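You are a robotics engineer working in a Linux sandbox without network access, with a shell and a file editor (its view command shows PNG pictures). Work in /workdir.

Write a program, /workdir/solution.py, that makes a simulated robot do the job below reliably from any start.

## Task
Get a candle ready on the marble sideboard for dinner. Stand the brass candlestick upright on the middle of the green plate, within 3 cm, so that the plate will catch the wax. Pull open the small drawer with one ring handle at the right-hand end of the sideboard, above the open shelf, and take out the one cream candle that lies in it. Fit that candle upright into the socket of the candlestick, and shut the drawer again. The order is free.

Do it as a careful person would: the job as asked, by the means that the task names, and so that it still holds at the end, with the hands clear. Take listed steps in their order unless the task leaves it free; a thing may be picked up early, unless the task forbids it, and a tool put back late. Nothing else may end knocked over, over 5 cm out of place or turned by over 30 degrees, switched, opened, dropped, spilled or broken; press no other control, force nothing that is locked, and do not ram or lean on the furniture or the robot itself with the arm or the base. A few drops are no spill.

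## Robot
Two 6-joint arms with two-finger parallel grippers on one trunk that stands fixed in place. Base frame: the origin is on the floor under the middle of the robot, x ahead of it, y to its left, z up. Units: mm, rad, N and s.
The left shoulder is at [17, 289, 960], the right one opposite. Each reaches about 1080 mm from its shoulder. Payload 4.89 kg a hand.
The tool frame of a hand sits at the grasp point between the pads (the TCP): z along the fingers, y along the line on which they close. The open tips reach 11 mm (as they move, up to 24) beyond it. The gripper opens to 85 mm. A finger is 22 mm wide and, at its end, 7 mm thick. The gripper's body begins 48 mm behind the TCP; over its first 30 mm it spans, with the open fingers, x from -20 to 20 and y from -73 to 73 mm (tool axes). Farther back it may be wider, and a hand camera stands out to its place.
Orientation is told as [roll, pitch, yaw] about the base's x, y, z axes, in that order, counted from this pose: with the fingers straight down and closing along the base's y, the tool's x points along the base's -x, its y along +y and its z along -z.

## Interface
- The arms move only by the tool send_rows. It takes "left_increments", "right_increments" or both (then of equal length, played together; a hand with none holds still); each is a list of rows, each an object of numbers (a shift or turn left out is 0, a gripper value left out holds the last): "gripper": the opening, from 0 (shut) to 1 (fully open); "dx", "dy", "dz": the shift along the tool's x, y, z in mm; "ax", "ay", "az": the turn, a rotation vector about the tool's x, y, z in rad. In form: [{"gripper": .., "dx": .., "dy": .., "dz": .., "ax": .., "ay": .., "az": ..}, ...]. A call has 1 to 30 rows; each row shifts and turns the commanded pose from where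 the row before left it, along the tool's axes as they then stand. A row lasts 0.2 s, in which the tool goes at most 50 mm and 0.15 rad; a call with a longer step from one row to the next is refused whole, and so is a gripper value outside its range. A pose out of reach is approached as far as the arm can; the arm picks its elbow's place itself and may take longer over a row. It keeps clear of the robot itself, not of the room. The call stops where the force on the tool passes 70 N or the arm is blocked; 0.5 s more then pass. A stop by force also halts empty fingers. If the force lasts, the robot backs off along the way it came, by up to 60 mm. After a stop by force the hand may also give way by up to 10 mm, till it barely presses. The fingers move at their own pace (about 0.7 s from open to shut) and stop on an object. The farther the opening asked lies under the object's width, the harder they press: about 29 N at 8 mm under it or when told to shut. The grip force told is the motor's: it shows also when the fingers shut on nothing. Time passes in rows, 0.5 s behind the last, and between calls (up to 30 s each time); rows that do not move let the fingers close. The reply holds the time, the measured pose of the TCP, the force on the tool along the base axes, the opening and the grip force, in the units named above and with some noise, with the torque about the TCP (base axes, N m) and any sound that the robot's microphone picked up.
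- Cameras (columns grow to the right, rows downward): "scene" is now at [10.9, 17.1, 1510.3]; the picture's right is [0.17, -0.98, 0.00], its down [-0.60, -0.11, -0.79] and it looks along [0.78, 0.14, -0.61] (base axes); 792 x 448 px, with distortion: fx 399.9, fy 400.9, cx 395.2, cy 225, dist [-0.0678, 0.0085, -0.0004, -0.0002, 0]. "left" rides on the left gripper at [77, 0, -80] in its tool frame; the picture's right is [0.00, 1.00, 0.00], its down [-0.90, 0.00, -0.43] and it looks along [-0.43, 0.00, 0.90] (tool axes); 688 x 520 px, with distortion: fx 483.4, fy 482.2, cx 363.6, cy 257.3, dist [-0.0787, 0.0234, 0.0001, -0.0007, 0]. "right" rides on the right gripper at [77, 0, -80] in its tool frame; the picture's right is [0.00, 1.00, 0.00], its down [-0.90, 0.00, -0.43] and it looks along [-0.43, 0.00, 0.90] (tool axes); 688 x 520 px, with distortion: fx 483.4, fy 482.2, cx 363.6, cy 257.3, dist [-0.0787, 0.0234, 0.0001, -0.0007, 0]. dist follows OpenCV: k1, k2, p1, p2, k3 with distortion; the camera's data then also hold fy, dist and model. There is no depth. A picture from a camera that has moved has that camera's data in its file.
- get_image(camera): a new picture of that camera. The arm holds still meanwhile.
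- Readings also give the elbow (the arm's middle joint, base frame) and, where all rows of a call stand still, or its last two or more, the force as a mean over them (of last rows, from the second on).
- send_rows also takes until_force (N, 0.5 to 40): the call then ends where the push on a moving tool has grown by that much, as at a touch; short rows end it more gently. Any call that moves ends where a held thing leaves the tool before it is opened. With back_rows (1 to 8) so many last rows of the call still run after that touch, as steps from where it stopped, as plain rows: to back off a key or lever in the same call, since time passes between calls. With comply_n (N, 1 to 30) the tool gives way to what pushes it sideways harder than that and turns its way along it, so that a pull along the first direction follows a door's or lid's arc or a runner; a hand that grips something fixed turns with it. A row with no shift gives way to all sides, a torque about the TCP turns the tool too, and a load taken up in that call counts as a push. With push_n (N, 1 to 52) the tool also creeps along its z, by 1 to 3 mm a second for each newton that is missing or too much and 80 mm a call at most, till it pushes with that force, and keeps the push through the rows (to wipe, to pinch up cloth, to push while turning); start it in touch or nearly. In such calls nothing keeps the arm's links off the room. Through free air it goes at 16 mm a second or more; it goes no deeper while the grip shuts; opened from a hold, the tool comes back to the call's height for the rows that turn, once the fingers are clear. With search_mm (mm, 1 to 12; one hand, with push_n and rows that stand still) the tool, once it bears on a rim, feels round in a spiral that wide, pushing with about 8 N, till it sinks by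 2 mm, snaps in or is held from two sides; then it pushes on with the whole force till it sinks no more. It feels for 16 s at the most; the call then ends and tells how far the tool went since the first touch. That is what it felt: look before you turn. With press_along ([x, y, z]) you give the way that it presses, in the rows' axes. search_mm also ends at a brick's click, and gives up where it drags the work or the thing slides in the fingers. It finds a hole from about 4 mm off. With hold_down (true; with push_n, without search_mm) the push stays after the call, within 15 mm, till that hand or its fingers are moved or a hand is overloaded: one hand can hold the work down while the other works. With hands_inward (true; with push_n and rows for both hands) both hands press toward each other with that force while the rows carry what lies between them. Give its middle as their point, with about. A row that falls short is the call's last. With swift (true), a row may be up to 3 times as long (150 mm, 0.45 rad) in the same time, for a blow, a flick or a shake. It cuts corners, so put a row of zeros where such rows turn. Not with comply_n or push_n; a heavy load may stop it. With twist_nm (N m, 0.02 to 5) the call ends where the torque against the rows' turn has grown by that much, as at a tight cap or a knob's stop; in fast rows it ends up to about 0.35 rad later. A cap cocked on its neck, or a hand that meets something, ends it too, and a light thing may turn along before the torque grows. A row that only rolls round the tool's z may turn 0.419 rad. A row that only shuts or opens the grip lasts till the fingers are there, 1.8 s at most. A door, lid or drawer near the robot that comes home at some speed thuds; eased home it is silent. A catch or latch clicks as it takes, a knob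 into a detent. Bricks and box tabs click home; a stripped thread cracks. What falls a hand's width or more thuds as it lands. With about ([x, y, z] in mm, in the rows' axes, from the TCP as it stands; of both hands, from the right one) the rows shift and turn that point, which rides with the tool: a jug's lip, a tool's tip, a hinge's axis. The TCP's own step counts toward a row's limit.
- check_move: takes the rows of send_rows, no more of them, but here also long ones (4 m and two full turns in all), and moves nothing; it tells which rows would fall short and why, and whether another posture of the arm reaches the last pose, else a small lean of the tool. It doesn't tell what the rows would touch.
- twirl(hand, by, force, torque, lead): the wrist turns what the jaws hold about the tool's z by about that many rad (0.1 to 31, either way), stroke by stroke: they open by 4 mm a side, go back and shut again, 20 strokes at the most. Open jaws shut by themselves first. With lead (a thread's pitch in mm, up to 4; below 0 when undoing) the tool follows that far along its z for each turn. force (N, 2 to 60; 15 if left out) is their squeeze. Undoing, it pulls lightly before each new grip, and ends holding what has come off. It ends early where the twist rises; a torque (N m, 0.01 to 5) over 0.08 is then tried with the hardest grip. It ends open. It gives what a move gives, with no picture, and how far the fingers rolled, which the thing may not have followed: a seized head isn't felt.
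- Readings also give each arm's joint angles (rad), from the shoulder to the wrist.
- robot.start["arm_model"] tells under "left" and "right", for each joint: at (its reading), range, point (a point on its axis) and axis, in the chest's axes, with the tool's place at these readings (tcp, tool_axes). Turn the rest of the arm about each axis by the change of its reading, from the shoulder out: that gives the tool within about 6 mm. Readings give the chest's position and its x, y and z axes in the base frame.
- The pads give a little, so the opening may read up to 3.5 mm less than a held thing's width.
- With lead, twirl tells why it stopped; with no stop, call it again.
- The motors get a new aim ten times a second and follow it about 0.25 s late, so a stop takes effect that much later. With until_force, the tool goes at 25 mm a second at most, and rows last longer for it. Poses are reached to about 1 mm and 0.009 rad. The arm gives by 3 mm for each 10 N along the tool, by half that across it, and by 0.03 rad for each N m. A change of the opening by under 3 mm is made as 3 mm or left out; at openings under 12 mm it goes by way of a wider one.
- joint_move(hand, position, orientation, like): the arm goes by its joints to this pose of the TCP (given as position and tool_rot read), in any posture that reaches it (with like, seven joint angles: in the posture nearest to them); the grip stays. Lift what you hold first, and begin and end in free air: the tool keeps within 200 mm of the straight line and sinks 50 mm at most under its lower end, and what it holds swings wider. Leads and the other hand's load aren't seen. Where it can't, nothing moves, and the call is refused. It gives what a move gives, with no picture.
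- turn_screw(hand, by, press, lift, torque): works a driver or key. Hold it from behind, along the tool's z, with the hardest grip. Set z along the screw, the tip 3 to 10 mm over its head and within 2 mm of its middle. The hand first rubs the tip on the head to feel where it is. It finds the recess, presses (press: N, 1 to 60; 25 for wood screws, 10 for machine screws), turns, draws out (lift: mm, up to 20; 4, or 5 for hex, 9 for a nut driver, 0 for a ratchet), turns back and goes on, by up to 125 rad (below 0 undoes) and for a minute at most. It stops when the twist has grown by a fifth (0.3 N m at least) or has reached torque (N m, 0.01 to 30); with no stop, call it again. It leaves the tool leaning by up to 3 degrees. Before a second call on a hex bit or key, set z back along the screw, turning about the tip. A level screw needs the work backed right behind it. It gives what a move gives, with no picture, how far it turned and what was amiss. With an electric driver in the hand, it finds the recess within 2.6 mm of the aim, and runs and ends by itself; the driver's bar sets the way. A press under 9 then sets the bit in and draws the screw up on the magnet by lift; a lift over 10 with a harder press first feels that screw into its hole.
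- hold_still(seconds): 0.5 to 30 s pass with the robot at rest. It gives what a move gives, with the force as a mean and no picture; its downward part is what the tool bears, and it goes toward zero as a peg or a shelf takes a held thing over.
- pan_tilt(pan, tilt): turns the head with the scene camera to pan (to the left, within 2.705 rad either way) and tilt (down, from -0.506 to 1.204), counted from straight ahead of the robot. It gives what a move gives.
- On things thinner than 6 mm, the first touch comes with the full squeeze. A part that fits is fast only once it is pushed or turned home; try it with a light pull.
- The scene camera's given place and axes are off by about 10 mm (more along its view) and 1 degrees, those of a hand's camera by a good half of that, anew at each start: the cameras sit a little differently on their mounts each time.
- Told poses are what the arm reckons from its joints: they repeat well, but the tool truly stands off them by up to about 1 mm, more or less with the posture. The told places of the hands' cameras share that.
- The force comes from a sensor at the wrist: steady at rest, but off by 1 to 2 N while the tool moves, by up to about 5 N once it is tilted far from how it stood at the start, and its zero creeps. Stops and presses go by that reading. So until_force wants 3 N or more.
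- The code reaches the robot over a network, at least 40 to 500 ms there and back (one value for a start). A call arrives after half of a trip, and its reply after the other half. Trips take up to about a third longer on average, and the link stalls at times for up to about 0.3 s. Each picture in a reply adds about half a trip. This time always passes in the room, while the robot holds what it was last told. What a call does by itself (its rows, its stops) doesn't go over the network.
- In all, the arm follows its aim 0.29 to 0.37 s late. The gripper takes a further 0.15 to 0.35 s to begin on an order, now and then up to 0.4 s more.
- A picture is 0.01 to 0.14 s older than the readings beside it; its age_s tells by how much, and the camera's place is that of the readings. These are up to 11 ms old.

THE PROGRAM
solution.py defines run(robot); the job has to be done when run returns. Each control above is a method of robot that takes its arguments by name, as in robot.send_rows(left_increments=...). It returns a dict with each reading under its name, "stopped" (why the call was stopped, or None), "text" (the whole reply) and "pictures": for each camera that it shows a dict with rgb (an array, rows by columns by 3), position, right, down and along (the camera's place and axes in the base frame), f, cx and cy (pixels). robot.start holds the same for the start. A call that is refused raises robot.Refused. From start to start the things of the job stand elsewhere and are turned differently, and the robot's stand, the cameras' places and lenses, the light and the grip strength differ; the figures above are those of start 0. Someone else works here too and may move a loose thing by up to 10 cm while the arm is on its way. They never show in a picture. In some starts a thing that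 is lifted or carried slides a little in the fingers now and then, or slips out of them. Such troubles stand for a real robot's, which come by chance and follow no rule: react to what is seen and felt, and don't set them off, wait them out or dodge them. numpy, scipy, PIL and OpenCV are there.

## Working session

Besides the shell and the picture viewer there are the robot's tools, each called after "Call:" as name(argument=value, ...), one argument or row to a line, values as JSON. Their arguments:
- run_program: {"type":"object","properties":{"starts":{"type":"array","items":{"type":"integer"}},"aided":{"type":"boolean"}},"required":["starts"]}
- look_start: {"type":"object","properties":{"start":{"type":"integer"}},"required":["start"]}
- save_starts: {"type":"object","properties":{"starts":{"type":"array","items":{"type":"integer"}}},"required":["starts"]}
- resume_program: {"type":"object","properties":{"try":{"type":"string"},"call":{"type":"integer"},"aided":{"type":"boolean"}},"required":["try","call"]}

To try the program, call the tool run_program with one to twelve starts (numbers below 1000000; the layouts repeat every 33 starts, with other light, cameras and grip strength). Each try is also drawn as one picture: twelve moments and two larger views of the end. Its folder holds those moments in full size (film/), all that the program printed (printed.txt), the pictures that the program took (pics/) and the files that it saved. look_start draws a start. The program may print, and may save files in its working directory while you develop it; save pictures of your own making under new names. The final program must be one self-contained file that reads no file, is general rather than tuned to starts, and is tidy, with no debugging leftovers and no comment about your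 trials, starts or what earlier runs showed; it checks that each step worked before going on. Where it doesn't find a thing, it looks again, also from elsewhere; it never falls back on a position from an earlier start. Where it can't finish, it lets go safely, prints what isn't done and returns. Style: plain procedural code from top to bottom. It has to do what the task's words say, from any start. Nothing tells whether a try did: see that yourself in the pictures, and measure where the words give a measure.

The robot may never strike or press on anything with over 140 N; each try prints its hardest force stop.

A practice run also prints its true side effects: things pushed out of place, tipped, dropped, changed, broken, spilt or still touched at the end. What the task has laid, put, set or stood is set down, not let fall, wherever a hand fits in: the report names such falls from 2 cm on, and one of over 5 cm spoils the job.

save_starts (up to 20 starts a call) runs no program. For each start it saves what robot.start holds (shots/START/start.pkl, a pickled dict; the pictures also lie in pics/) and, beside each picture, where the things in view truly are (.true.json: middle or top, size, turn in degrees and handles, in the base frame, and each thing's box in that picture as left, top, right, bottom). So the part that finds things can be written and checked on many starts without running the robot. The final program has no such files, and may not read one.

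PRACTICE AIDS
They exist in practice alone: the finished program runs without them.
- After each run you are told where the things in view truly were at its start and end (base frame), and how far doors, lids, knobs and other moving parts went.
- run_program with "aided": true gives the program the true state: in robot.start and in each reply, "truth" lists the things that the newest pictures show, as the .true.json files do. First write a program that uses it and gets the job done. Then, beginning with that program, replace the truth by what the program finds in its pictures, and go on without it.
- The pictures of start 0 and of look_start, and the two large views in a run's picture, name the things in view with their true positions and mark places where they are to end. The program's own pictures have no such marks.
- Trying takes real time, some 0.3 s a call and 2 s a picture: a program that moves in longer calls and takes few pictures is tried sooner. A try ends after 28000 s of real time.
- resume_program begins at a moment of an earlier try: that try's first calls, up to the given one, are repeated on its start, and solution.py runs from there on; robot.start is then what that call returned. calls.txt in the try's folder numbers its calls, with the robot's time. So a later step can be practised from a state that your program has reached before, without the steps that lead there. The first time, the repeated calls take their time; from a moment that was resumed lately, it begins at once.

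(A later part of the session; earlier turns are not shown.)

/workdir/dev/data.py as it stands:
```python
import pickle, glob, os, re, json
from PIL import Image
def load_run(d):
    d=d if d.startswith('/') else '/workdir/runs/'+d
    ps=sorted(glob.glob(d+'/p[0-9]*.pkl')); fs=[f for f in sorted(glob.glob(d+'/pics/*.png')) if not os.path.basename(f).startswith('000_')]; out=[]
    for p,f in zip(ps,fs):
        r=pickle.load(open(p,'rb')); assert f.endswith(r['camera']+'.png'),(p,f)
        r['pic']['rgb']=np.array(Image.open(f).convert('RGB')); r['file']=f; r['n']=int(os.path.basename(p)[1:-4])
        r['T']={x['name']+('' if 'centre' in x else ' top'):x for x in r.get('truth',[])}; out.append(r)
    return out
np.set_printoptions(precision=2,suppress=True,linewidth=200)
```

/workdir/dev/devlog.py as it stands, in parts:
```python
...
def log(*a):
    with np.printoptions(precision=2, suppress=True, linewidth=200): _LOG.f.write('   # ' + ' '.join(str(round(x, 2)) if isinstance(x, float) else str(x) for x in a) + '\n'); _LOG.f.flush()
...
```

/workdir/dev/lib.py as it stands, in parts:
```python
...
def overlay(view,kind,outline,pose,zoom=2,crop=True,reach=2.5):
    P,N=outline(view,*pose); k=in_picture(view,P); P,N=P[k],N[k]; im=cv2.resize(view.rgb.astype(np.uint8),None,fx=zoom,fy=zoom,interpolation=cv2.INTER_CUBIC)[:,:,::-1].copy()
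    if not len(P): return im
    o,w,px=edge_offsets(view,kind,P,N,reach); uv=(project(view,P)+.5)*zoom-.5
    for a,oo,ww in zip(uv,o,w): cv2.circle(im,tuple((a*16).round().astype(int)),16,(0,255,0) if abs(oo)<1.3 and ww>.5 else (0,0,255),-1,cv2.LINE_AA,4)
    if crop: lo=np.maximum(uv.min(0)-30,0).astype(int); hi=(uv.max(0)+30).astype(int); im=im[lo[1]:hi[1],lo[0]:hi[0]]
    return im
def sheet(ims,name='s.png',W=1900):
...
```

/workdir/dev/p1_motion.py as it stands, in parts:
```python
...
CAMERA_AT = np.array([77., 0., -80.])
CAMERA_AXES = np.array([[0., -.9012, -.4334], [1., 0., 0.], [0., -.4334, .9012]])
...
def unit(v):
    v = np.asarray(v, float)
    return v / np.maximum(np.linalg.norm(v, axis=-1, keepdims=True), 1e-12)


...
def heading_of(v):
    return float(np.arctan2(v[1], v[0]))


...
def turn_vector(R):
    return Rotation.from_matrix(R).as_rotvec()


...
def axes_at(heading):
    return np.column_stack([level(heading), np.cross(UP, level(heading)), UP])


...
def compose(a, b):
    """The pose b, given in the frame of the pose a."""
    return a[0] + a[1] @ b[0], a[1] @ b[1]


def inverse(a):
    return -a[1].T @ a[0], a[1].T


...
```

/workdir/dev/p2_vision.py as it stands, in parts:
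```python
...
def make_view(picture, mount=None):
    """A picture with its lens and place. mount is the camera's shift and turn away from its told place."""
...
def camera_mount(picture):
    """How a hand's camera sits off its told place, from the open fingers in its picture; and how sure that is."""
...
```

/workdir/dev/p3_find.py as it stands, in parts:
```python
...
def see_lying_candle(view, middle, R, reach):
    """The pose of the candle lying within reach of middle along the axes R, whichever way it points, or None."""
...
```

```bash
cd /workdir; cat > dev/brief.sh <<'E'
grep -v ">rest \|PIC\|fit finger" /workdir/runs/$1/log.txt | sed -E 's/ M\[[^]]*\]//; s/(left|right)_mean force: \[[^]]*\]//g; s/stopped in row ([0-9]+) \((left|right) hand\): the force on the tool changed.*/TOUCH/; s/<genexpr>>//g; s/<lambda>>//' | cut -c1-${2:-150}
E
sh dev/brief.sh 010_start21
```

```text
1 survey>park>travel t5 r [343.9, -422.0, 1116.1] F[-0.1, 0.3, 0.5] op85.2/0.1  
2 survey>park>travel t6 l [342.5, 421.5, 1115.9] F[0.0, -0.3, 0.3] op85.2/0.1  
   # fit slab 1.0 [659.79 340.41   0.  ] err 
   # fit plate 0.6 [670.09 594.5  929.62] err [-16.91  14.5   -0.38]
   # fit stick 0.76 [457.23 712.11 923.29] err [-10.85   9.18  -6.71]
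5 survey>views_of>travel t14 l [527.4, 154.4, 1114.6] F[-0.4, -0.4, 0.3] op85.2/0.0  
   # fit slab 0.94 [668.51 321.5    0.  ] err 
   # fit ring 0.77 [666.95 319.79 832.63] err 
8 survey>park>travel t19 l [342.8, 420.8, 1115.2] F[0.2, -0.1, 0.3] op85.2/0.2  
9 stand_stick>find>views_of>travel t22 l [545.2, 558.8, 1185.4] F[-0.3, -0.1, -0.1] op85.2/0.1  
   # fit plate 0.96 [686.92 579.46 928.79] err [-0.08 -0.54 -1.21]
   # fit stick 0.97 [466.46 702.05 928.39] err [-1.5  -0.74 -1.61]
14 stand_stick>park>travel t29 l [343.1, 421.6, 1115.0] F[0.2, 0.1, 0.6] op85.2/0.0  
15 stand_stick>find>views_of>travel t31 l [352.3, 635.3, 1179.3] F[0.0, -0.5, -0.2] op85.2/0.2  
   # fit stick 0.92 [466.13 701.84 929.2 ] err [-1.54 -0.94 -0.81]
18 stand_stick>park>travel t35 l [342.8, 421.1, 1115.5] F[-0.1, 0.0, 0.0] op85.2/0.0  
19 stand_stick>take_stick>travel t38 l [410.7, 595.6, 1066.2] F[0.0, -2.7, 0.0] op85.2/0.1  
   # fit stick 0.86 [466.44 700.85 930.05] err [-1.77 -1.95  0.05]
22 stand_stick>take_stick>move t42 l [440.8, 652.0, 1040.3] F[0.2, -2.7, 0.1] op85.2/0.0  
   # fit stick 0.82 [466.73 701.39 930.13] err [-1.61 -1.5   0.13]
25 stand_stick>take_stick>move t47 l [467.3, 701.8, 1017.3] F[0.1, -2.9, -0.1] op85.2/0.1 {'until_force': 6} 
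27 stand_stick>take_stick>set_fingers t50 l [467.1, 701.6, 1017.4] F[1.1, -2.2, -0.7] op26.4/44.2   
28 stand_stick>carry_stick>shift>move t52 l [467.2, 701.6, 1058.9] F[0.0, -2.3, -6.2] op26.4/43.8  
29 stand_stick>carry_stick>move t55 l [687.6, 579.6, 1065.3] F[-0.7, -1.3, -6.8] op26.0/43.9  
30 stand_stick>carry_stick>views_of>travel t62 r [605.3, 378.2, 1082.6] F[-0.6, 0.8, 0.9] op85.2/0.0  
   # fit plate 0.56 [687.34 579.01 929.15] err [ 0.34 -0.99 -0.85]
33 stand_stick>carry_stick>move t65 l [687.6, 580.2, 1065.2] F[-0.4, -1.0, -6.7] op26.0/43.8  
35 stand_stick>carry_stick>shift>move t70 l [688.2, 579.7, 1024.0] F[-0.6, -1.9, -3.3] op26.0/43.8 {'until_force': 4} TOUCH
37 stand_stick>carry_stick>back_away>set_fingers t73 l [688.2, 579.7, 1023.7] F[-0.3, -1.6, -0.5] op85.2/0.1   
38 stand_stick>carry_stick>back_away t75 l [576.4, 534.6, 1073.1] F[0.1, -1.4, -0.8] op85.2/0.1  
39 stand_stick>park>travel t79 l [342.3, 421.6, 1115.6] F[-0.2, 0.3, -0.2] op85.2/0.0  
40 stand_stick>find>views_of>travel t82 l [560.6, 547.0, 1185.5] F[-0.9, -0.1, -0.2] op85.2/0.0  
   # fit plate 0.84 [686.82 579.5  928.65] err [-0.18 -0.5  -1.35]
   # fit stick 0.85 [687.68 578.95 935.94] err [-2.08 -0.99 -0.06]
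45 stand_stick>park>travel t88 l [342.6, 421.0, 1115.3] F[-0.2, -0.1, -0.3] op85.2/0.1  
46 stand_stick>park>travel t95 r [344.5, -421.1, 1115.4] F[-0.8, -0.2, 0.0] op85.2/0.1  
47 open_drawer>look_at_ring>travel t99 l [617.2, 269.7, 861.8] F[0.0, -1.6, 0.5] op85.2/0.0  
   # fit ring 0.86 [669.54 322.75 832.44] err 
50 open_drawer t102 l [660.2, 313.3, 837.2] F[-0.6, -1.8, 0.1] op75.2/0.0  
51 open_drawer>set_fingers t104 l [660.1, 313.5, 838.0] F[-0.5, -1.3, 3.3] op55.6/43.9   
52 open_drawer t106 l [642.5, 296.0, 855.1] F[-3.7, -4.0, -6.6] op55.6/43.4  
53 open_drawer t112 l [377.6, 30.5, 864.5] F[-3.0, 7.5, 5.4] op55.6/43.5  
54 open_drawer>set_fingers t115 l [377.5, 30.4, 864.5] F[-0.6, 0.0, -0.1] op74.8/0.1   
55 open_drawer>shift>move t116 l [378.5, 28.4, 1022.8] F[-0.5, -0.4, 0.6] op74.8/0.2  
56 open_drawer>park>travel t120 l [342.1, 420.7, 1115.3] F[-0.3, 0.0, 0.0] op84.8/0.0  
57 fit_candle>find_candle>views_of>travel t122 l [478.4, 128.5, 1147.3] F[-0.4, 0.5, -0.1] op84.8/0.0  
   # fit candle 0.57 [509.2  107.31 807.63] err [14.4  14.76  6.04]
   # fit candle 0.92 [732.15 331.6  806.68] err [-13.18 -13.8   -0.3 ]
60 fit_candle>take_candle>travel t127 l [607.6, 206.0, 916.1] F[-0.2, 0.2, 0.3] op50.0/0.0  
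   # fit candle 0.99 [737.2  336.72 810.7 ] err [-8.05 -8.67  0.02]
63 fit_candle>take_candle>move t131 l [626.5, 225.1, 837.1] F[-0.8, -0.2, 0.6] op50.0/0.1  
65 fit_candle>take_candle>move t134 l [626.5, 224.9, 818.6] F[-0.7, -0.6, 1.7] op50.0/0.1 {'until_force': 4} TOUCH
67 fit_candle>take_candle>shift>move t136 l [626.5, 224.9, 822.6] F[-0.6, -0.4, 0.3] op50.0/0.1  
68 fit_candle>take_candle>set_fingers t138 l [626.5, 224.8, 822.6] F[-0.8, 0.1, -0.1] op23.2/43.8   
69 fit_candle>take_candle t142 l [549.6, 146.5, 910.2] F[-0.3, 0.3, -1.5] op23.2/43.6  
70 fit_candle>take_candle>move t144 l [548.9, 146.3, 1040.8] F[-0.6, -0.2, -1.9] op23.2/43.8  
71 fit_candle>insert_candle>travel t152 l [703.1, 521.7, 1295.2] F[0.5, -0.8, -2.9] op23.2/43.5  
72 fit_candle>insert_candle>travel t154 l [672.5, 581.1, 1291.3] F[0.2, -1.0, -2.5] op23.2/43.6  
73 fit_candle>insert_candle>socket_views>travel t161 r [760.9, 56.5, 1256.2] F[-1.2, 1.7, -0.6] op85.2/0.0  
74 fit_candle>insert_candle>socket_views>travel t163 r [739.1, 201.7, 1220.7] F[-1.5, 1.2, -0.2] op85.2/0.1  
   # fit stick 0.93 [689.25 587.43 929.95] err [-0.86  8.32 -6.05]
77 fit_candle>insert_candle>socket_views>travel t168 r [540.2, 465.7, 1185.6] F[0.3, 1.1, 1.5] op85.2/0.0  
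   # fit stick 0.93 [689.19 578.49 934.67] err [-0.66 -1.   -1.33]
   # fit butt 0.54 [ 689.29  586.06 1148.92] err [ 0.16 10.33 27.9 ]
   # candle over socket [ 0.25 -3.15 60.92] [-0.69  0.41] held [-133.37   -9.01   51.33] [ 0.96 -0.01 -0.27]
80 fit_candle>insert_candle>hold_over_socket>move t173 l [669.3, 579.6, 1257.1] F[-1.5, 1.1, 41.8] op23.2/43.7  
81 fit_candle>insert_candle>socket_views>travel t176 r [562.9, 452.4, 1186.4] F[-0.7, 1.0, 1.8] op85.2/0.2  
   # fit stick 0.89 [689.83 578.16 933.99] err [ 0.13 -1.4  -2.01]
84 fit_candle>insert_candle>socket_views>travel t180 r [752.5, 144.1, 1233.3] F[-2.0, 1.3, -0.8] op85.2/0.1  
   # fit stick 0.9 [688.9  586.01 928.37] err [-1.29  6.96 -7.63]
   # fit butt 0.81 [ 692.37  577.33 1088.8 ] err [-0.06 -1.16  0.59]
   # candle over socket [ 1.95 -1.71  0.8 ] [-2.71 -0.8 ] held [-157.86    0.39   61.71] [ 0.96  0.   -0.28]
87 fit_candle>insert_candle>hold_over_socket>move t185 l [677.5, 584.0, 1257.7] F[0.1, -0.9, 24.8] op23.2/43.8  
89 fit_candle>insert_candle>hold_over_socket>steer>shift>move t187 l [680.0, 585.8, 1258.2] F[0.6, -2.6, 8.0] op23.2/43.9  
91 fit_candle>insert_candle>hold_over_socket>steer>shift>move t189 l [681.5, 587.3, 1260.8] F[0.0, -0.4, -2.9] op23.2/44.3  
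93 fit_candle>insert_candle>hold_over_socket>steer>shift>move t191 l [682.1, 584.3, 1265.0] F[0.2, -0.5, -2.9] op23.2/43.7  
95 fit_candle>insert_candle>hold_over_socket>steer>shift>move t194 l [682.4, 585.6, 1265.4] F[0.1, -0.7, -3.2] op23.2/43.3  
97 fit_candle>insert_candle>hold_over_socket>steer>shift>move t196 l [682.3, 585.4, 1265.1] F[0.2, -0.3, -3.3] op23.2/43.3  
99 fit_candle>insert_candle>hold_over_socket>steer>shift>move t198 l [682.2, 584.3, 1265.2] F[0.1, -0.5, -3.3] op23.2/43.7  
101 fit_candle>insert_candle>hold_over_socket>steer>shift>move t200 l [682.4, 584.3, 1265.4] F[0.1, -0.6, -2.8] op23.2/43.4  
103 fit_candle>insert_candle>hold_over_socket>steer>shift>move t202 l [682.0, 585.9, 1264.8] F[0.2, -1.1, -3.0] op23.2/44.2  
104 fit_candle>insert_candle>socket_views>travel t204 r [741.9, 201.2, 1220.7] F[-1.7, 2.2, -0.1] op85.2/0.1  
   # fit stick 0.9 [689.16 586.2  928.95] err [-1.04  7.13 -7.06]
107 fit_candle>insert_candle>socket_views>travel t211 r [495.5, 430.4, 1195.7] F[0.5, 0.8, 1.6] op85.2/0.1  
   # fit stick 0.85 [691.38 578.7  933.52] err [ 1.65 -0.75 -2.49]
   # fit butt 0.76 [ 691.7   587.99 1093.79] err [-2.12  8.56 -0.27]
   # candle over socket [ 2.94 -0.06  5.79] [1.35 0.5 ] held [-159.47   -7.93   61.18] [ 0.96  0.   -0.29]
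110 fit_candle>insert_candle>hold_over_socket>move t215 l [673.1, 586.4, 1258.1] F[0.4, -0.6, -1.4] op23.2/43.9  
112 fit_candle>insert_candle>hold_over_socket>steer>shift>move t217 l [675.5, 584.3, 1262.3] F[0.7, -0.5, -3.0] op23.2/43.5  
114 fit_candle>insert_candle>hold_over_socket>steer>shift>move t220 l [675.4, 584.3, 1262.4] F[0.8, -0.6, -3.1] op23.2/43.8  
116 fit_candle>insert_candle>hold_over_socket>steer>shift>move t222 l [675.4, 584.3, 1262.4] F[0.4, -0.6, -3.0] op23.2/43.7  
118 fit_candle>insert_candle>hold_over_socket>steer>shift>move t224 l [675.4, 584.2, 1262.4] F[0.5, -0.3, -3.2] op23.2/43.4  
120 fit_candle>insert_candle>hold_over_socket>steer>shift>move t226 l [674.7, 583.2, 1261.8] F[0.4, -0.4, -3.1] op23.2/44.4  
122 fit_candle>insert_candle>hold_over_socket>steer>shift>move t228 l [675.5, 584.2, 1262.7] F[0.3, -0.6, -2.8] op23.2/43.8  
124 fit_candle>insert_candle>hold_over_socket>steer>shift>move t230 l [675.5, 584.2, 1262.6] F[0.3, -0.6, -2.8] op23.2/43.7  
126 fit_candle>insert_candle>hold_over_socket>steer>shift>move t232 l [674.8, 583.3, 1262.3] F[0.6, -0.4, -2.8] op23.2/43.4  
128 fit_candle>insert_candle>lower_into_socket>steer>shift>move t235 l [675.2, 583.2, 1260.9] F[0.6, 0.0, -2.8] op23.2/43.9  
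130 fit_candle>insert_candle>lower_into_socket>steer>shift>move t237 l [675.6, 584.3, 1261.0] F[0.3, -0.1, -3.1] op23.2/43.6  
132 fit_candle>insert_candle>lower_into_socket>steer>shift>move t239 l [675.6, 584.2, 1261.0] F[0.3, 0.0, -3.1] op23.2/44.1  
134 fit_candle>insert_candle>lower_into_socket>steer>shift>move t241 l [675.4, 583.5, 1260.6] F[0.3, -0.4, -2.6] op23.2/43.9  
136 fit_candle>insert_candle>lower_into_socket>steer>shift>move t243 l [674.4, 584.2, 1261.3] F[0.4, -0.4, -2.6] op23.2/44.0  
138 fit_candle>insert_candle>lower_into_socket>steer>shift>move t245 l [675.4, 583.4, 1261.1] F[0.5, -0.1, -2.9] op23.2/43.5  
140 fit_candle>insert_candle>lower_into_socket>steer>shift>move t248 l [675.1, 584.5, 1260.7] F[0.2, -0.3, -2.7] op23.2/43.9  
142 fit_candle>insert_candle>lower_into_socket>steer>shift>move t250 l [675.1, 584.3, 1260.6] F[0.0, -0.4, -2.5] op23.2/44.2  
143 fit_candle>insert_candle>lower_into_socket>shift>move t254 l [675.0, 583.9, 1225.9] F[0.8, -0.4, -0.3] op23.2/44.0 {'until_force': 4} TOUCH
145 fit_candle>insert_candle>lower_into_socket>shift>move t257 l [675.1, 583.5, 1225.9] F[-0.1, -0.2, -0.1] op23.2/44.1 {'until_force': 10} TOUCH
   # nudge 0 depth 32.3 stopped in row 4 (le
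147 fit_candle>back_away>set_fingers t260 l [676.3, 583.6, 1226.2] F[-0.1, -0.4, -1.6] op85.2/0.1   
148 fit_candle>back_away t262 l [556.8, 617.7, 1263.2] F[-0.2, -0.7, -2.3] op85.2/0.1  
149 fit_candle>park>travel t272 l [343.3, 421.3, 1117.6] F[-1.9, 5.8, 0.6] op85.2/0.1  
150 fit_candle>views_of>travel t274 r [558.4, 381.8, 1196.2] F[-1.3, 1.2, 0.5] op85.2/0.1  
   # fit stick 0.76 [690.12 577.94 933.58] err [ 0.14 -1.49 -2.43]
   # fit <lambda> 0.9 [ 690.13  578.6  1055.25] err 
153 fit_candle>park>travel t283 r [397.4, -412.0, 1139.6] F[-0.6, 0.0, 0.2] op85.2/0.0  
154 fit_candle>park>travel t284 r [349.2, -422.1, 1115.3] F[-0.4, 0.3, 0.0] op85.2/0.0  
155 shut_drawer>travel t287 l [327.8, 73.8, 981.4] F[-0.4, -0.1, -0.4] op0.0/35.1  
156 shut_drawer>move t293 l [327.6, 73.2, 861.7] F[-0.4, 0.1, 0.3] op0.0/34.9 {'until_force': 8} 
157 shut_drawer t309 l [590.1, 339.3, 848.6] F[-2.7, -5.5, -0.2] op0.0/34.2 {'until_force': 25} 
158 shut_drawer>move t313 l [611.1, 360.8, 848.0] F[-1.8, -3.0, -0.9] op0.0/34.8 {'until_force': 10} heard: thud TOUCH
159 shut_drawer>shift>move t315 l [568.9, 318.6, 878.0] F[-0.5, -1.4, -0.4] op0.0/34.7  
160 shut_drawer>look_at_ring>travel t316 l [620.8, 273.0, 861.9] F[-0.3, -2.0, 0.2] op85.2/0.0  
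   # fit ring 0.89 [668.93 322.3  832.06] err 
163 shut_drawer>park>travel t323 l [342.0, 420.5, 1114.9] F[0.0, 0.0, -0.5] op85.2/0.1  
164 stand_stick>find>views_of>travel t326 l [559.6, 547.1, 1185.5] F[-0.7, -0.1, -0.1] op85.2/0.0  
   # fit plate 0.88 [686.68 579.18 928.84] err [-0.32 -0.82 -1.16]
   # fit stick 0.8 [687.62 578.24 936.41] err [-2.12 -1.7   0.41]
169 stand_stick>park>travel t332 l [342.2, 421.9, 1115.5] F[0.2, 0.4, 0.3] op85.2/0.0  
   # cpu 32.13
```

View /workdir/runs/010_start21/film.png

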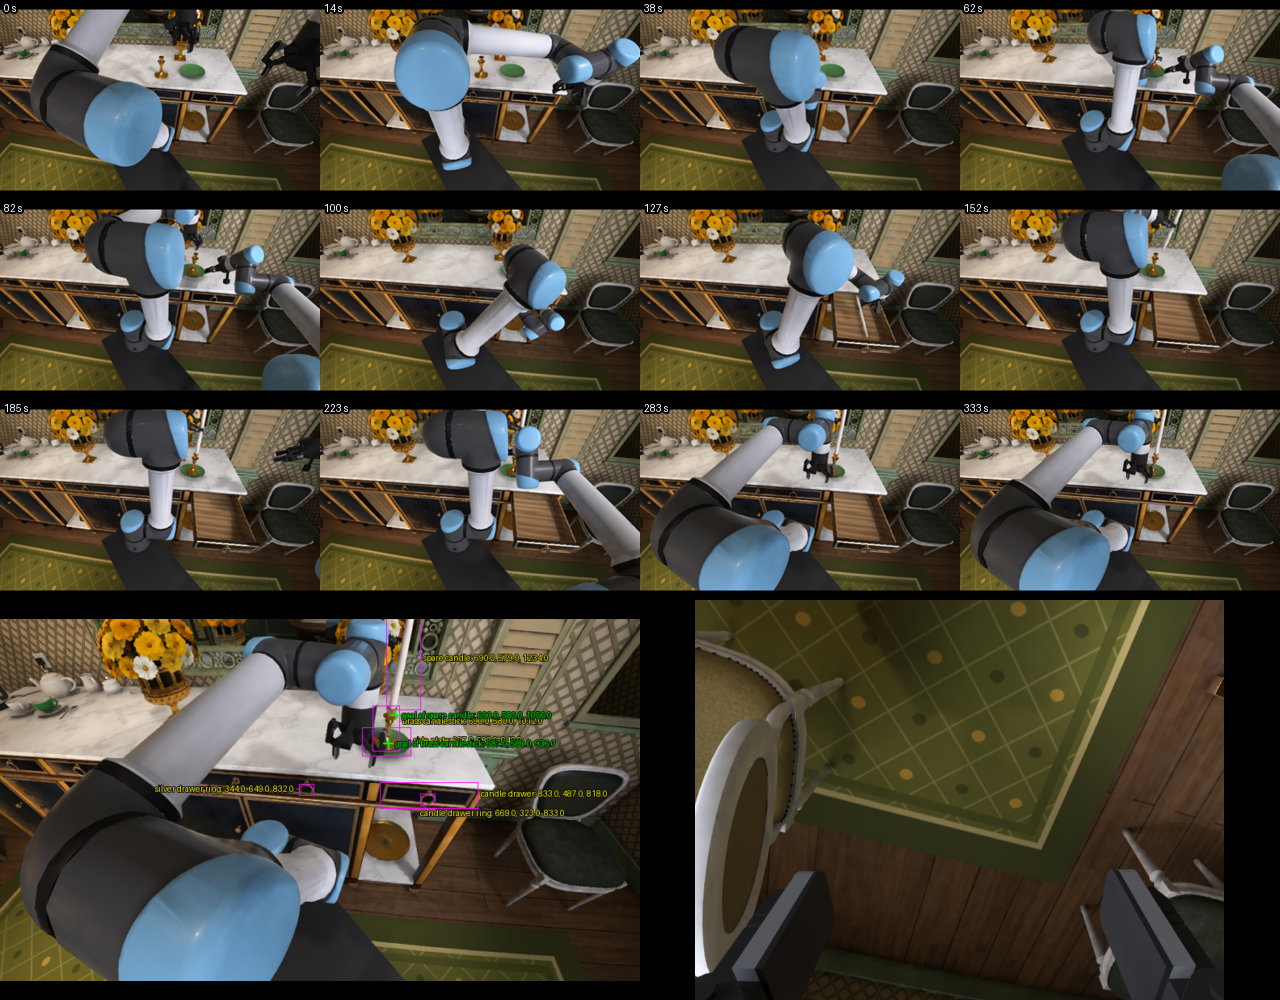

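```bash
cd /workdir; grep -c thud runs/009_*/log.txt runs/010*/log.txt | tr '\n' ' '; grep -h "thud" runs/009_*/log.txt runs/010*/log.txt | cut -c1-60; grep "fit finger" runs/010_start21/log.txt | cut -c1-24 | tr '\n' ' '; sh dev/brief.sh 010_start0 | sed -n '/find_candle/,/back_away/p' | cut -c1-140; cd dev; python3 - <<'E'
exec(open('lib.py').read())
Rs=load_run('010_start21'); print([(i,r['n'],r['camera'],r['who'][-25:]) for i,r in enumerate(Rs) if 'fit_candle' in r['who']])
ims=[r['pic']['rgb'][:,:,::-1] for r in Rs if 'fit_candle' in r['who']][:6]
sheet(ims,W=2064)
E
```

```text
runs/009_start1/log.txt:2 runs/009_start15/log.txt:2 runs/009_start21/log.txt:0 runs/009_start4/log.txt:1 runs/009_start5/log.txt:2 runs/009_start7/log.txt:2 runs/010_start0/log.txt:1 runs/010_start21/log.txt:1 72 job>set_fingers t168 r [845.1, 50.6, 1242.6] F[-0.6, 1.9,
80 job>move t197 r [686.8, -126.9, 846.0] F[-1.7, 0.3, 1.2] 
86 job>set_fingers t173 l [739.8, 614.5, 1243.4] F[-1.3, -3.
94 job>move t204 l [609.4, 503.8, 846.3] F[-2.6, -4.4, -1.2]
80 job>move t176 r [786.9, -124.0, 845.4] F[-1.8, 3.3, -0.1]
86 job>set_fingers t175 r [886.9, -168.2, 1245.0] F[-0.1, -1
94 job>move t205 r [737.0, -174.3, 846.9] F[-1.2, -0.9, -1.0
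72 job>set_fingers t151 r [834.5, -107.3, 1244.5] F[-2.0, -0
80 job>move t179 r [736.8, -128.7, 845.2] F[-5.4, 0.1, -0.6]
160 shut_drawer>move t300 r [686.7, -125.4, 847.5] F[-1.5, 1
158 shut_drawer>move t313 l [611.1, 360.8, 848.0] F[-1.8, -3
   # fit finger 0.9 [ 53    # fit finger 0.99 [ 5    # fit finger 0.71 [ 6    # fit finger 0.81 [ 7    # fit finger 0.86 [ 5    # fit finger 0.83 [ 5    # fit finger 0.71 [ 7    # fit finger 0.8 [ 74    # fit finger 0.81 [ 4    # fit finger 0.72 [ 5 68 fit_candle>find_candle>views_of>travel t143 r [430.6, -196.2, 1148.3] F[-0.9, 0.6, -0.6] op85.2/0.0  
   # fit candle 0.63 [ 451.92 -234.23  806.39] err [36.91  0.27  1.91]
   # fit candle 0.91 [ 754.91 -233.64  805.41] err [-16.08  -0.22  -2.86]
71 fit_candle>take_candle>travel t148 r [577.3, -233.3, 914.1] F[-0.6, 0.3, -0.7] op49.9/0.1  
   # fit candle 0.86 [ 757.37 -233.79  806.94] err [-13.6   -0.23  -1.81]
74 fit_candle>take_candle>move t151 r [599.5, -232.9, 835.4] F[-0.3, 1.2, -0.8] op49.9/0.2  
76 fit_candle>take_candle>move t154 r [599.6, -233.0, 818.3] F[0.9, 1.0, 0.7] op49.9/0.0 {'until_force': 4} TOUCH
78 fit_candle>take_candle>shift>move t156 r [599.5, -233.0, 822.1] F[0.1, 1.0, -0.6] op49.9/0.1  
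79 fit_candle>take_candle>set_fingers t157 r [599.5, -233.0, 822.2] F[0.6, 1.4, -0.6] op23.2/28.6   
80 fit_candle>take_candle t162 r [490.3, -234.0, 909.9] F[-0.8, 0.8, -2.1] op23.2/28.5  
81 fit_candle>take_candle>move t163 r [489.9, -234.5, 1040.3] F[-0.9, 0.0, -1.9] op23.2/28.5  
82 fit_candle>insert_candle>travel t171 r [814.2, 46.0, 1306.9] F[-0.4, 0.3, -1.9] op23.2/28.7  
83 fit_candle>insert_candle>travel t173 r [839.9, 78.3, 1291.8] F[-0.9, -0.2, -0.8] op23.2/28.8  
84 fit_candle>insert_candle>socket_views>travel t179 l [806.6, 225.5, 1178.2] F[-0.2, -3.1, 1.1] op85.2/0.0  
   # fit stick 0.87 [847.48  95.51 935.94] err [-0.57 -0.79 -0.07]
87 fit_candle>insert_candle>socket_views>travel t184 l [717.8, 54.6, 1178.5] F[0.8, -3.1, 1.8] op85.2/0.0  
   # fit stick 0.89 [847.33  95.78 936.88] err [-0.63  0.02  0.88]
   # fit butt 0.8 [ 846.29   90.55 1118.14] err [-0.99 -1.51  0.14]
   # candle over socket [-1.09 -4.35 30.14] [-0.09 -0.02] held [-164.17    0.21   58.35] [ 0.97 -0.   -0.26]
90 fit_candle>insert_candle>hold_over_socket>move t188 r [840.6, 80.8, 1271.4] F[-0.9, -0.7, -1.7] op23.2/28.8  
92 fit_candle>insert_candle>hold_over_socket>steer>shift>move t190 r [841.5, 82.1, 1269.8] F[-0.3, 0.1, -0.7] op23.2/28.7  
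94 fit_candle>insert_candle>hold_over_socket>steer>shift>move t192 r [841.6, 82.2, 1269.6] F[-0.3, 0.3, -0.6] op23.2/28.7  
96 fit_candle>insert_candle>hold_over_socket>steer>shift>move t194 r [841.0, 83.1, 1270.0] F[-0.7, 0.5, -0.6] op23.2/28.9  
98 fit_candle>insert_candle>hold_over_socket>steer>shift>move t196 r [841.0, 82.1, 1269.6] F[-0.6, -0.4, -0.8] op23.2/28.9  
100 fit_candle>insert_candle>hold_over_socket>steer>shift>move t198 r [841.0, 82.1, 1269.6] F[-0.4, -0.2, -1.1] op23.2/29.1  
102 fit_candle>insert_candle>hold_over_socket>steer>shift>move t200 r [841.0, 82.1, 1269.6] F[-0.4, -0.1, -1.4] op23.2/28.7  
104 fit_candle>insert_candle>hold_over_socket>steer>shift>move t202 r [841.0, 83.1, 1269.5] F[-1.1, -0.1, -1.7] op23.2/28.8  
106 fit_candle>insert_candle>hold_over_socket>steer>shift>move t204 r [841.1, 82.1, 1270.1] F[-0.9, -0.3, -2.2] op23.2/29.0  
107 fit_candle>insert_candle>socket_views>travel t206 l [718.3, 52.8, 1178.1] F[0.8, -2.8, 1.9] op85.2/0.1  
   # fit stick 0.9 [847.08  95.35 936.69] err [-0.87 -0.41  0.69]
110 fit_candle>insert_candle>socket_views>travel t212 l [807.8, 224.4, 1178.1] F[-0.1, -3.5, 1.3] op85.2/0.0  
   # fit stick 0.91 [847.18  95.52 936.19] err [-0.84 -0.76  0.19]
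   # fit butt 0.73 [ 847.63   95.71 1096.41] err [-2.34 -0.48  0.4 ]
   # candle over socket [ 0.44 -0.13  8.41] [-0.31 -0.06] held [-163.54   -0.05   59.26] [ 0.97 -0.01 -0.26]
113 fit_candle>insert_candle>hold_over_socket>move t215 r [841.6, 80.7, 1266.5] F[-1.2, 0.1, -1.3] op23.2/28.9  
115 fit_candle>insert_candle>hold_over_socket>steer>shift>move t217 r [840.2, 82.1, 1266.2] F[-0.3, -0.4, -1.1] op23.2/28.8  
117 fit_candle>insert_candle>hold_over_socket>steer>shift>move t219 r [841.2, 82.4, 1264.8] F[0.4, 0.7, -2.3] op23.2/28.8  
119 fit_candle>insert_candle>hold_over_socket>steer>shift>move t221 r [840.3, 82.5, 1265.4] F[-0.1, 0.2, -1.5] op23.2/29.0  
121 fit_candle>insert_candle>hold_over_socket>steer>shift>move t223 r [840.3, 82.5, 1265.4] F[-0.2, 0.4, -1.5] op23.2/29.0  
123 fit_candle>insert_candle>hold_over_socket>steer>shift>move t225 r [841.6, 81.5, 1265.0] F[-1.0, 0.5, -0.7] op23.2/28.9  
125 fit_candle>insert_candle>hold_over_socket>steer>shift>move t227 r [840.7, 82.5, 1265.8] F[-1.5, -0.2, -1.9] op23.2/28.6  
127 fit_candle>insert_candle>hold_over_socket>steer>shift>move t229 r [840.8, 82.6, 1265.5] F[-1.3, -0.1, -1.6] op23.2/29.1  
129 fit_candle>insert_candle>hold_over_socket>steer>shift>move t232 r [839.7, 81.9, 1264.4] F[-0.2, -0.4, -2.0] op23.2/28.7  
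131 fit_candle>insert_candle>lower_into_socket>steer>shift>move t234 r [840.7, 82.6, 1263.5] F[-0.9, 1.1, -1.5] op23.2/28.7  
133 fit_candle>insert_candle>lower_into_socket>steer>shift>move t236 r [840.7, 82.5, 1263.6] F[-0.6, 1.1, -1.4] op23.2/28.5  
135 fit_candle>insert_candle>lower_into_socket>steer>shift>move t238 r [840.7, 82.5, 1263.6] F[-0.9, 0.9, -1.5] op23.2/28.7  
137 fit_candle>insert_candle>lower_into_socket>steer>shift>move t240 r [840.8, 81.6, 1264.3] F[-0.3, 0.7, -0.9] op23.2/28.1  
139 fit_candle>insert_candle>lower_into_socket>steer>shift>move t242 r [841.0, 82.9, 1264.2] F[-0.6, 0.3, -2.1] op23.2/28.9  
141 fit_candle>insert_candle>lower_into_socket>steer>shift>move t244 r [840.5, 81.9, 1263.7] F[-0.1, -0.2, -1.8] op23.2/28.2  
143 fit_candle>insert_candle>lower_into_socket>steer>shift>move t246 r [840.5, 82.1, 1263.5] F[-0.1, 0.3, -2.0] op23.2/29.0  
145 fit_candle>insert_candle>lower_into_socket>steer>shift>move t248 r [840.5, 82.1, 1263.5] F[-0.3, -0.1, -1.5] op23.2/28.8  
146 fit_candle>insert_candle>lower_into_socket>shift>move t252 r [840.3, 81.9, 1229.7] F[-0.4, -0.4, 0.7] op23.2/28.5 {'until_force': 4} TOU
148 fit_candle>insert_candle>lower_into_socket>shift>move t255 r [840.0, 81.8, 1229.6] F[-1.1, -0.7, 0.8] op23.2/28.7 {'until_force': 10} TO
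   # nudge 0 depth 31.65 stopped in row 5 (ri
150 fit_candle>back_away>set_fingers t258 r [840.2, 81.8, 1229.6] F[-0.4, -0.4, 0.0] op84.8/0.1   
[(11, 59, 'left', 'find_candle>views_of>look'), (12, 62, 'left', 't_candle>take_candle>look'), (13, 76, 'right', '_candle>socket_views>look'), (14, 79, 'right', '_candle>socket_views>look'), (15, 83, 'right', '_candle>socket_views>look'), (16, 86, 'right', '_candle>socket_views>look'), (17, 106, 'right', '_candle>socket_views>look'), (18, 109, 'right', '_candle>socket_views>look'), (19, 152, 'right', 'e><genexpr>>views_of>look')]
```

View /workdir/dev/s.png

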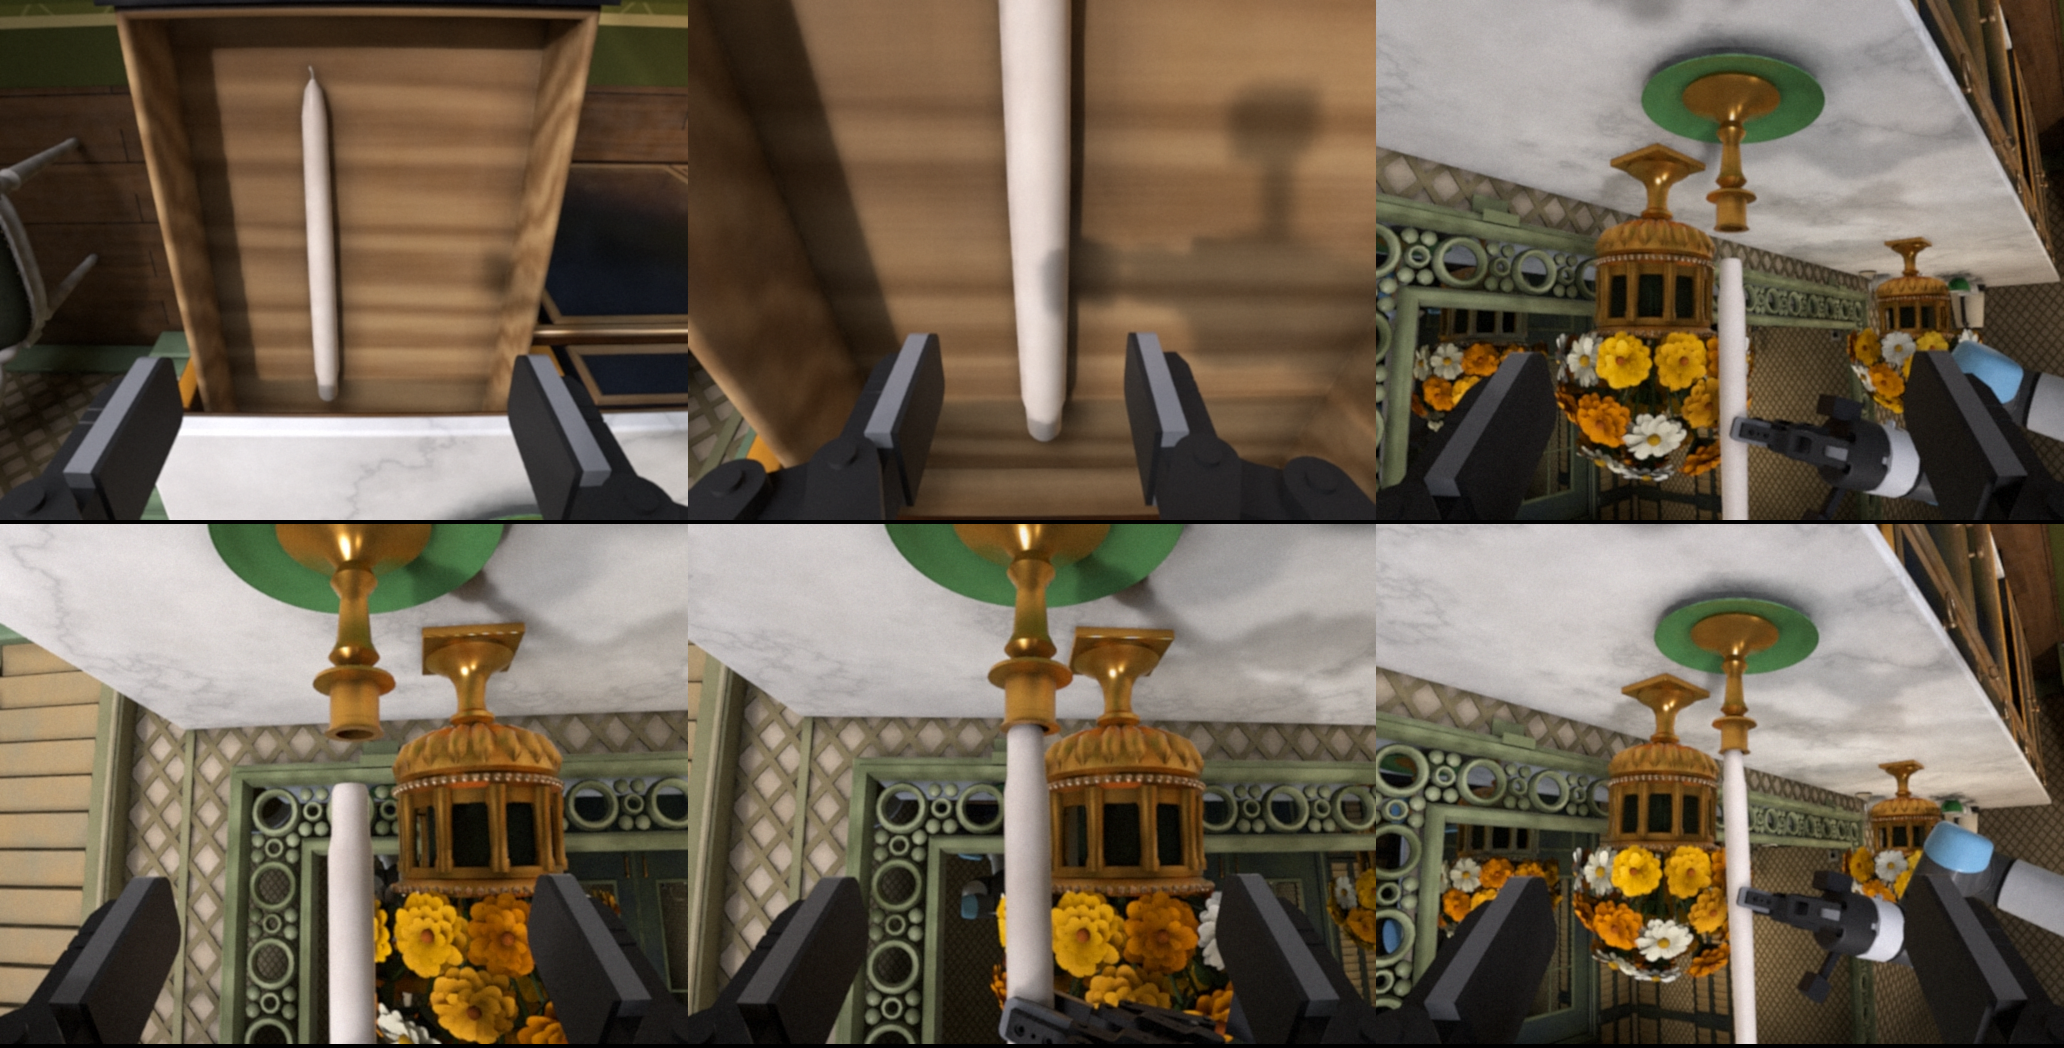

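```bash
cd /workdir/dev; python3 - <<'E'
exec(open('lib.py').read())
ims=[]
for d in ('010_start21','010_start0'):
  Rs=load_run(d)
  for cam in ('right','left'):
    for i,r in enumerate(Rs):
        if r['camera']==cam and r[cam+'_opening']>84:
            m,q=camera_mount(r['pic']); print(d[4:],cam[0],r['n'],round(q,2),m[0].round(1),np.degrees(turn_vector(m[1])).round(2),r[cam+'_opening'])
            if d=='010_start21' and cam=='right' and len(ims)<3:
                v=make_view(r['pic'],m); v0=make_view(r['pic']); tool=compose((v0.at,v0.axes),inverse((CAMERA_AT,CAMERA_AXES))); ims.append(overlay(v,dark,finger_outline,tool))
sheet(ims,W=1400)
E
```

```text
start21 r 32 0.71 [2.1 0.9 1.8] [0.09 0.25 0.3 ] 85.2
start21 r 76 0.81 [2.3 0.8 1.8] [0.07 0.18 0.35] 85.2
start21 r 79 0.86 [1.8 1.  1.7] [0.22 0.35 0.24] 85.2
start21 r 83 0.83 [2.2 0.9 1.8] [0.11 0.2  0.33] 85.2
start21 r 86 0.71 [2.  0.8 1.8] [0.09 0.27 0.28] 85.2
start21 r 106 0.8 [2.  0.8 1.8] [0.04 0.28 0.32] 85.2
start21 r 109 0.81 [2.  0.9 1.8] [0.1  0.29 0.27] 85.2
start21 r 152 0.72 [2.2 1.4 1.7] [0.49 0.17 0.31] 85.2
start21 l 7 0.9 [ 5.1 -1.6 -5.7] [0.12 0.07 0.39] 85.2
start21 l 11 0.99 [ 4.9 -1.4 -5.8] [0.23 0.08 0.34] 85.2
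start21 l 13 1.0 [ 4.9 -1.4 -5.8] [0.24 0.11 0.33] 85.2
start21 l 17 0.95 [ 5.  -1.6 -5.7] [0.13 0.03 0.34] 85.2
start21 l 21 0.43 [ 7.3 -3.1 -6.9] [-0.48 -0.53  0.62] 85.2
start21 l 24 0.76 [ 4.8 -1.5 -5.8] [0.21 0.12 0.29] 85.2
start21 l 42 0.93 [ 5.1 -1.6 -6.1] [0.14 0.02 0.36] 85.2
start21 l 44 0.92 [ 5.1 -1.6 -6.2] [0.17 0.02 0.36] 85.2
start21 l 49 0.67 [ 5.2 -1.7 -6.2] [0.04 0.03 0.45] 85.2
start21 l 59 0.91 [ 5.1 -1.8 -6.2] [0.05 0.05 0.35] 84.8
start21 l 162 0.69 [ 5.  -1.5 -5.8] [0.14 0.09 0.37] 85.2
start21 l 166 0.94 [ 5.  -1.3 -5.8] [0.26 0.05 0.34] 85.2
start21 l 168 0.94 [ 5.  -1.4 -5.8] [0.24 0.06 0.34] 85.2
start0 r 7 0.92 [-3.3 -2.1 13.6] [ 0.11 -0.02  0.03] 85.2
start0 r 43 0.5 [-4.4  0.3  8.8] [ 0.22 -0.02 -0.92] 85.2
start0 r 60 0.91 [-3.  -2.  13.6] [ 0.25 -0.13  0.16] 85.2
start0 r 70 0.89 [-3.5 -2.  13.5] [0.22 0.05 0.02] 85.2
start0 r 164 0.83 [-3.1 -2.1 13.8] [ 0.12 -0.09  0.14] 85.2
start0 l 11 1.0 [-5.7  1.8 12.5] [ 0.21 -0.33  0.27] 85.2
start0 l 13 1.0 [-5.6  1.8 12.5] [ 0.19 -0.36  0.28] 85.2
start0 l 17 0.94 [-5.7  1.7 12.5] [ 0.13 -0.33  0.22] 85.2
start0 l 21 0.66 [-5.6  1.9 12.5] [ 0.25 -0.35  0.29] 85.2
start0 l 26 1.0 [-5.6  1.9 12.5] [ 0.22 -0.34  0.27] 85.2
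start0 l 28 1.0 [-5.6  1.8 12.5] [ 0.2  -0.36  0.28] 85.2
start0 l 32 0.49 [-5.4  6.7  2.1] [0.19 0.05 1.2 ] 85.2
start0 l 35 0.65 [-4.4  1.6 12.2] [-0.06 -0.77  0.8 ] 85.2
start0 l 53 1.0 [-5.6  1.8 12.4] [ 0.17 -0.37  0.28] 85.2
start0 l 55 0.99 [-5.6  1.7 12.4] [ 0.16 -0.36  0.28] 85.2
start0 l 86 0.57 [-5.8  2.5 10.5] [-0.02 -0.23  0.26] 85.2
start0 l 89 0.83 [-5.9  1.7 12.5] [ 0.14 -0.26  0.18] 85.2
start0 l 109 0.83 [-5.9  1.7 12.5] [ 0.11 -0.27  0.17] 85.2
start0 l 112 0.69 [-5.9  1.5 12.5] [-0.01 -0.22  0.19] 85.2
start0 l 155 0.37 [-1.7  0.5  4.9] [ 0.43 -0.86  0.25] 85.2
start0 l 168 1.0 [-5.6  1.7 12.4] [ 0.15 -0.36  0.28] 85.2
start0 l 170 1.0 [-5.6  1.8 12.4] [ 0.18 -0.36  0.28] 85.2
```

View /workdir/dev/s.png

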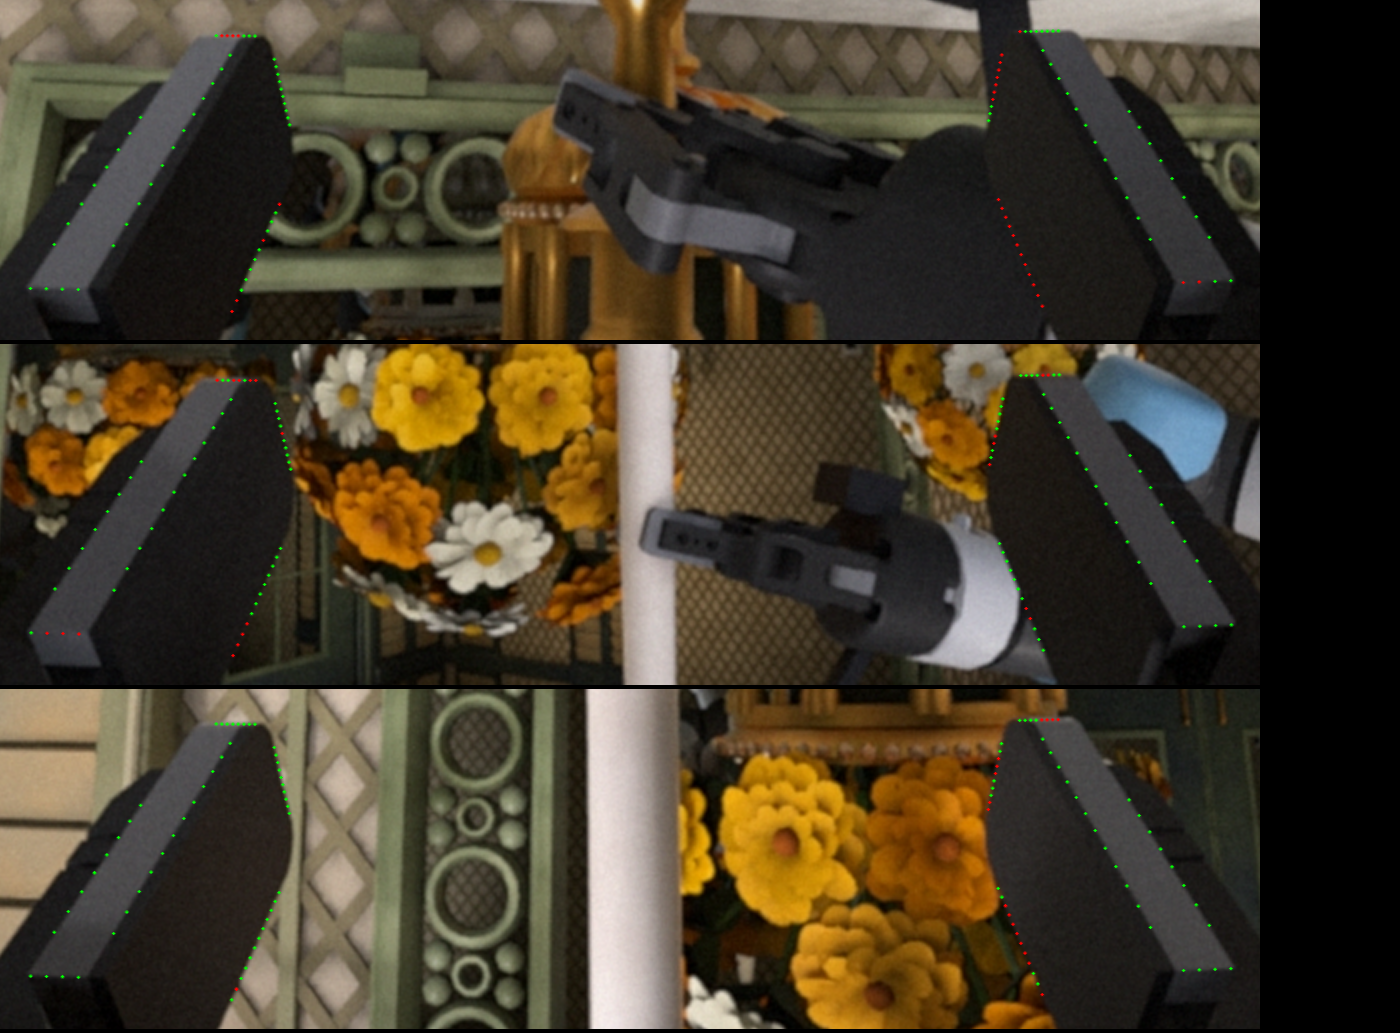

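```bash
cd /workdir/dev; cat > t11.py <<'E'
exec(open('lib.py').read())
ims=[]
for d in ('010_start21','010_start0'):
    Rs=load_run(d); M={}
    for r in Rs:
        c=r['camera']
        if c!='scene' and c not in M: M[c]=camera_mount(r['pic'])[0]
    for r in Rs:
        if 'find_candle' in r['who']:
            v=make_view(r['pic'],M[r['camera']]); s=r['T']['spare candle']; D=r['T']['candle drawer']; U=-unit(D['axis']); R=axes_at(heading_of(U))
            seen=see_lying_candle(v,np.array(s['centre'])+[10,20,0],R,(96,152)); print(s,seen[0]+178*seen[1][:,2]-s['centre'],Q[-2:])
            ims.append(overlay(v,pale,candle_outline,seen,zoom=3)); ims.append(overlay(v,pale,candle_outline,(np.array(s['centre'])-178*seen[1][:,2],seen[1]),zoom=3))
sheet(ims,W=1100)
E
python3 t11.py
```

```text
{'name': 'spare candle', 'centre': [620.0, 219.0, 806.0], 'size': [27.0, 27.0, 356.0], 'yaw': -45.0, 'tilt': 91, 'foot_top_z': [788.0, 825.0]} [-12.72 -13.37  -0.15] [0.6, 0.91]
{'name': 'spare candle', 'centre': [593.0, -234.0, 806.0], 'size': [27.0, 27.0, 356.0], 'yaw': -90.0, 'tilt': 91, 'foot_top_z': [788.0, 825.0]} [-16.11  -0.23  -2.93] [0.63, 0.91]
```

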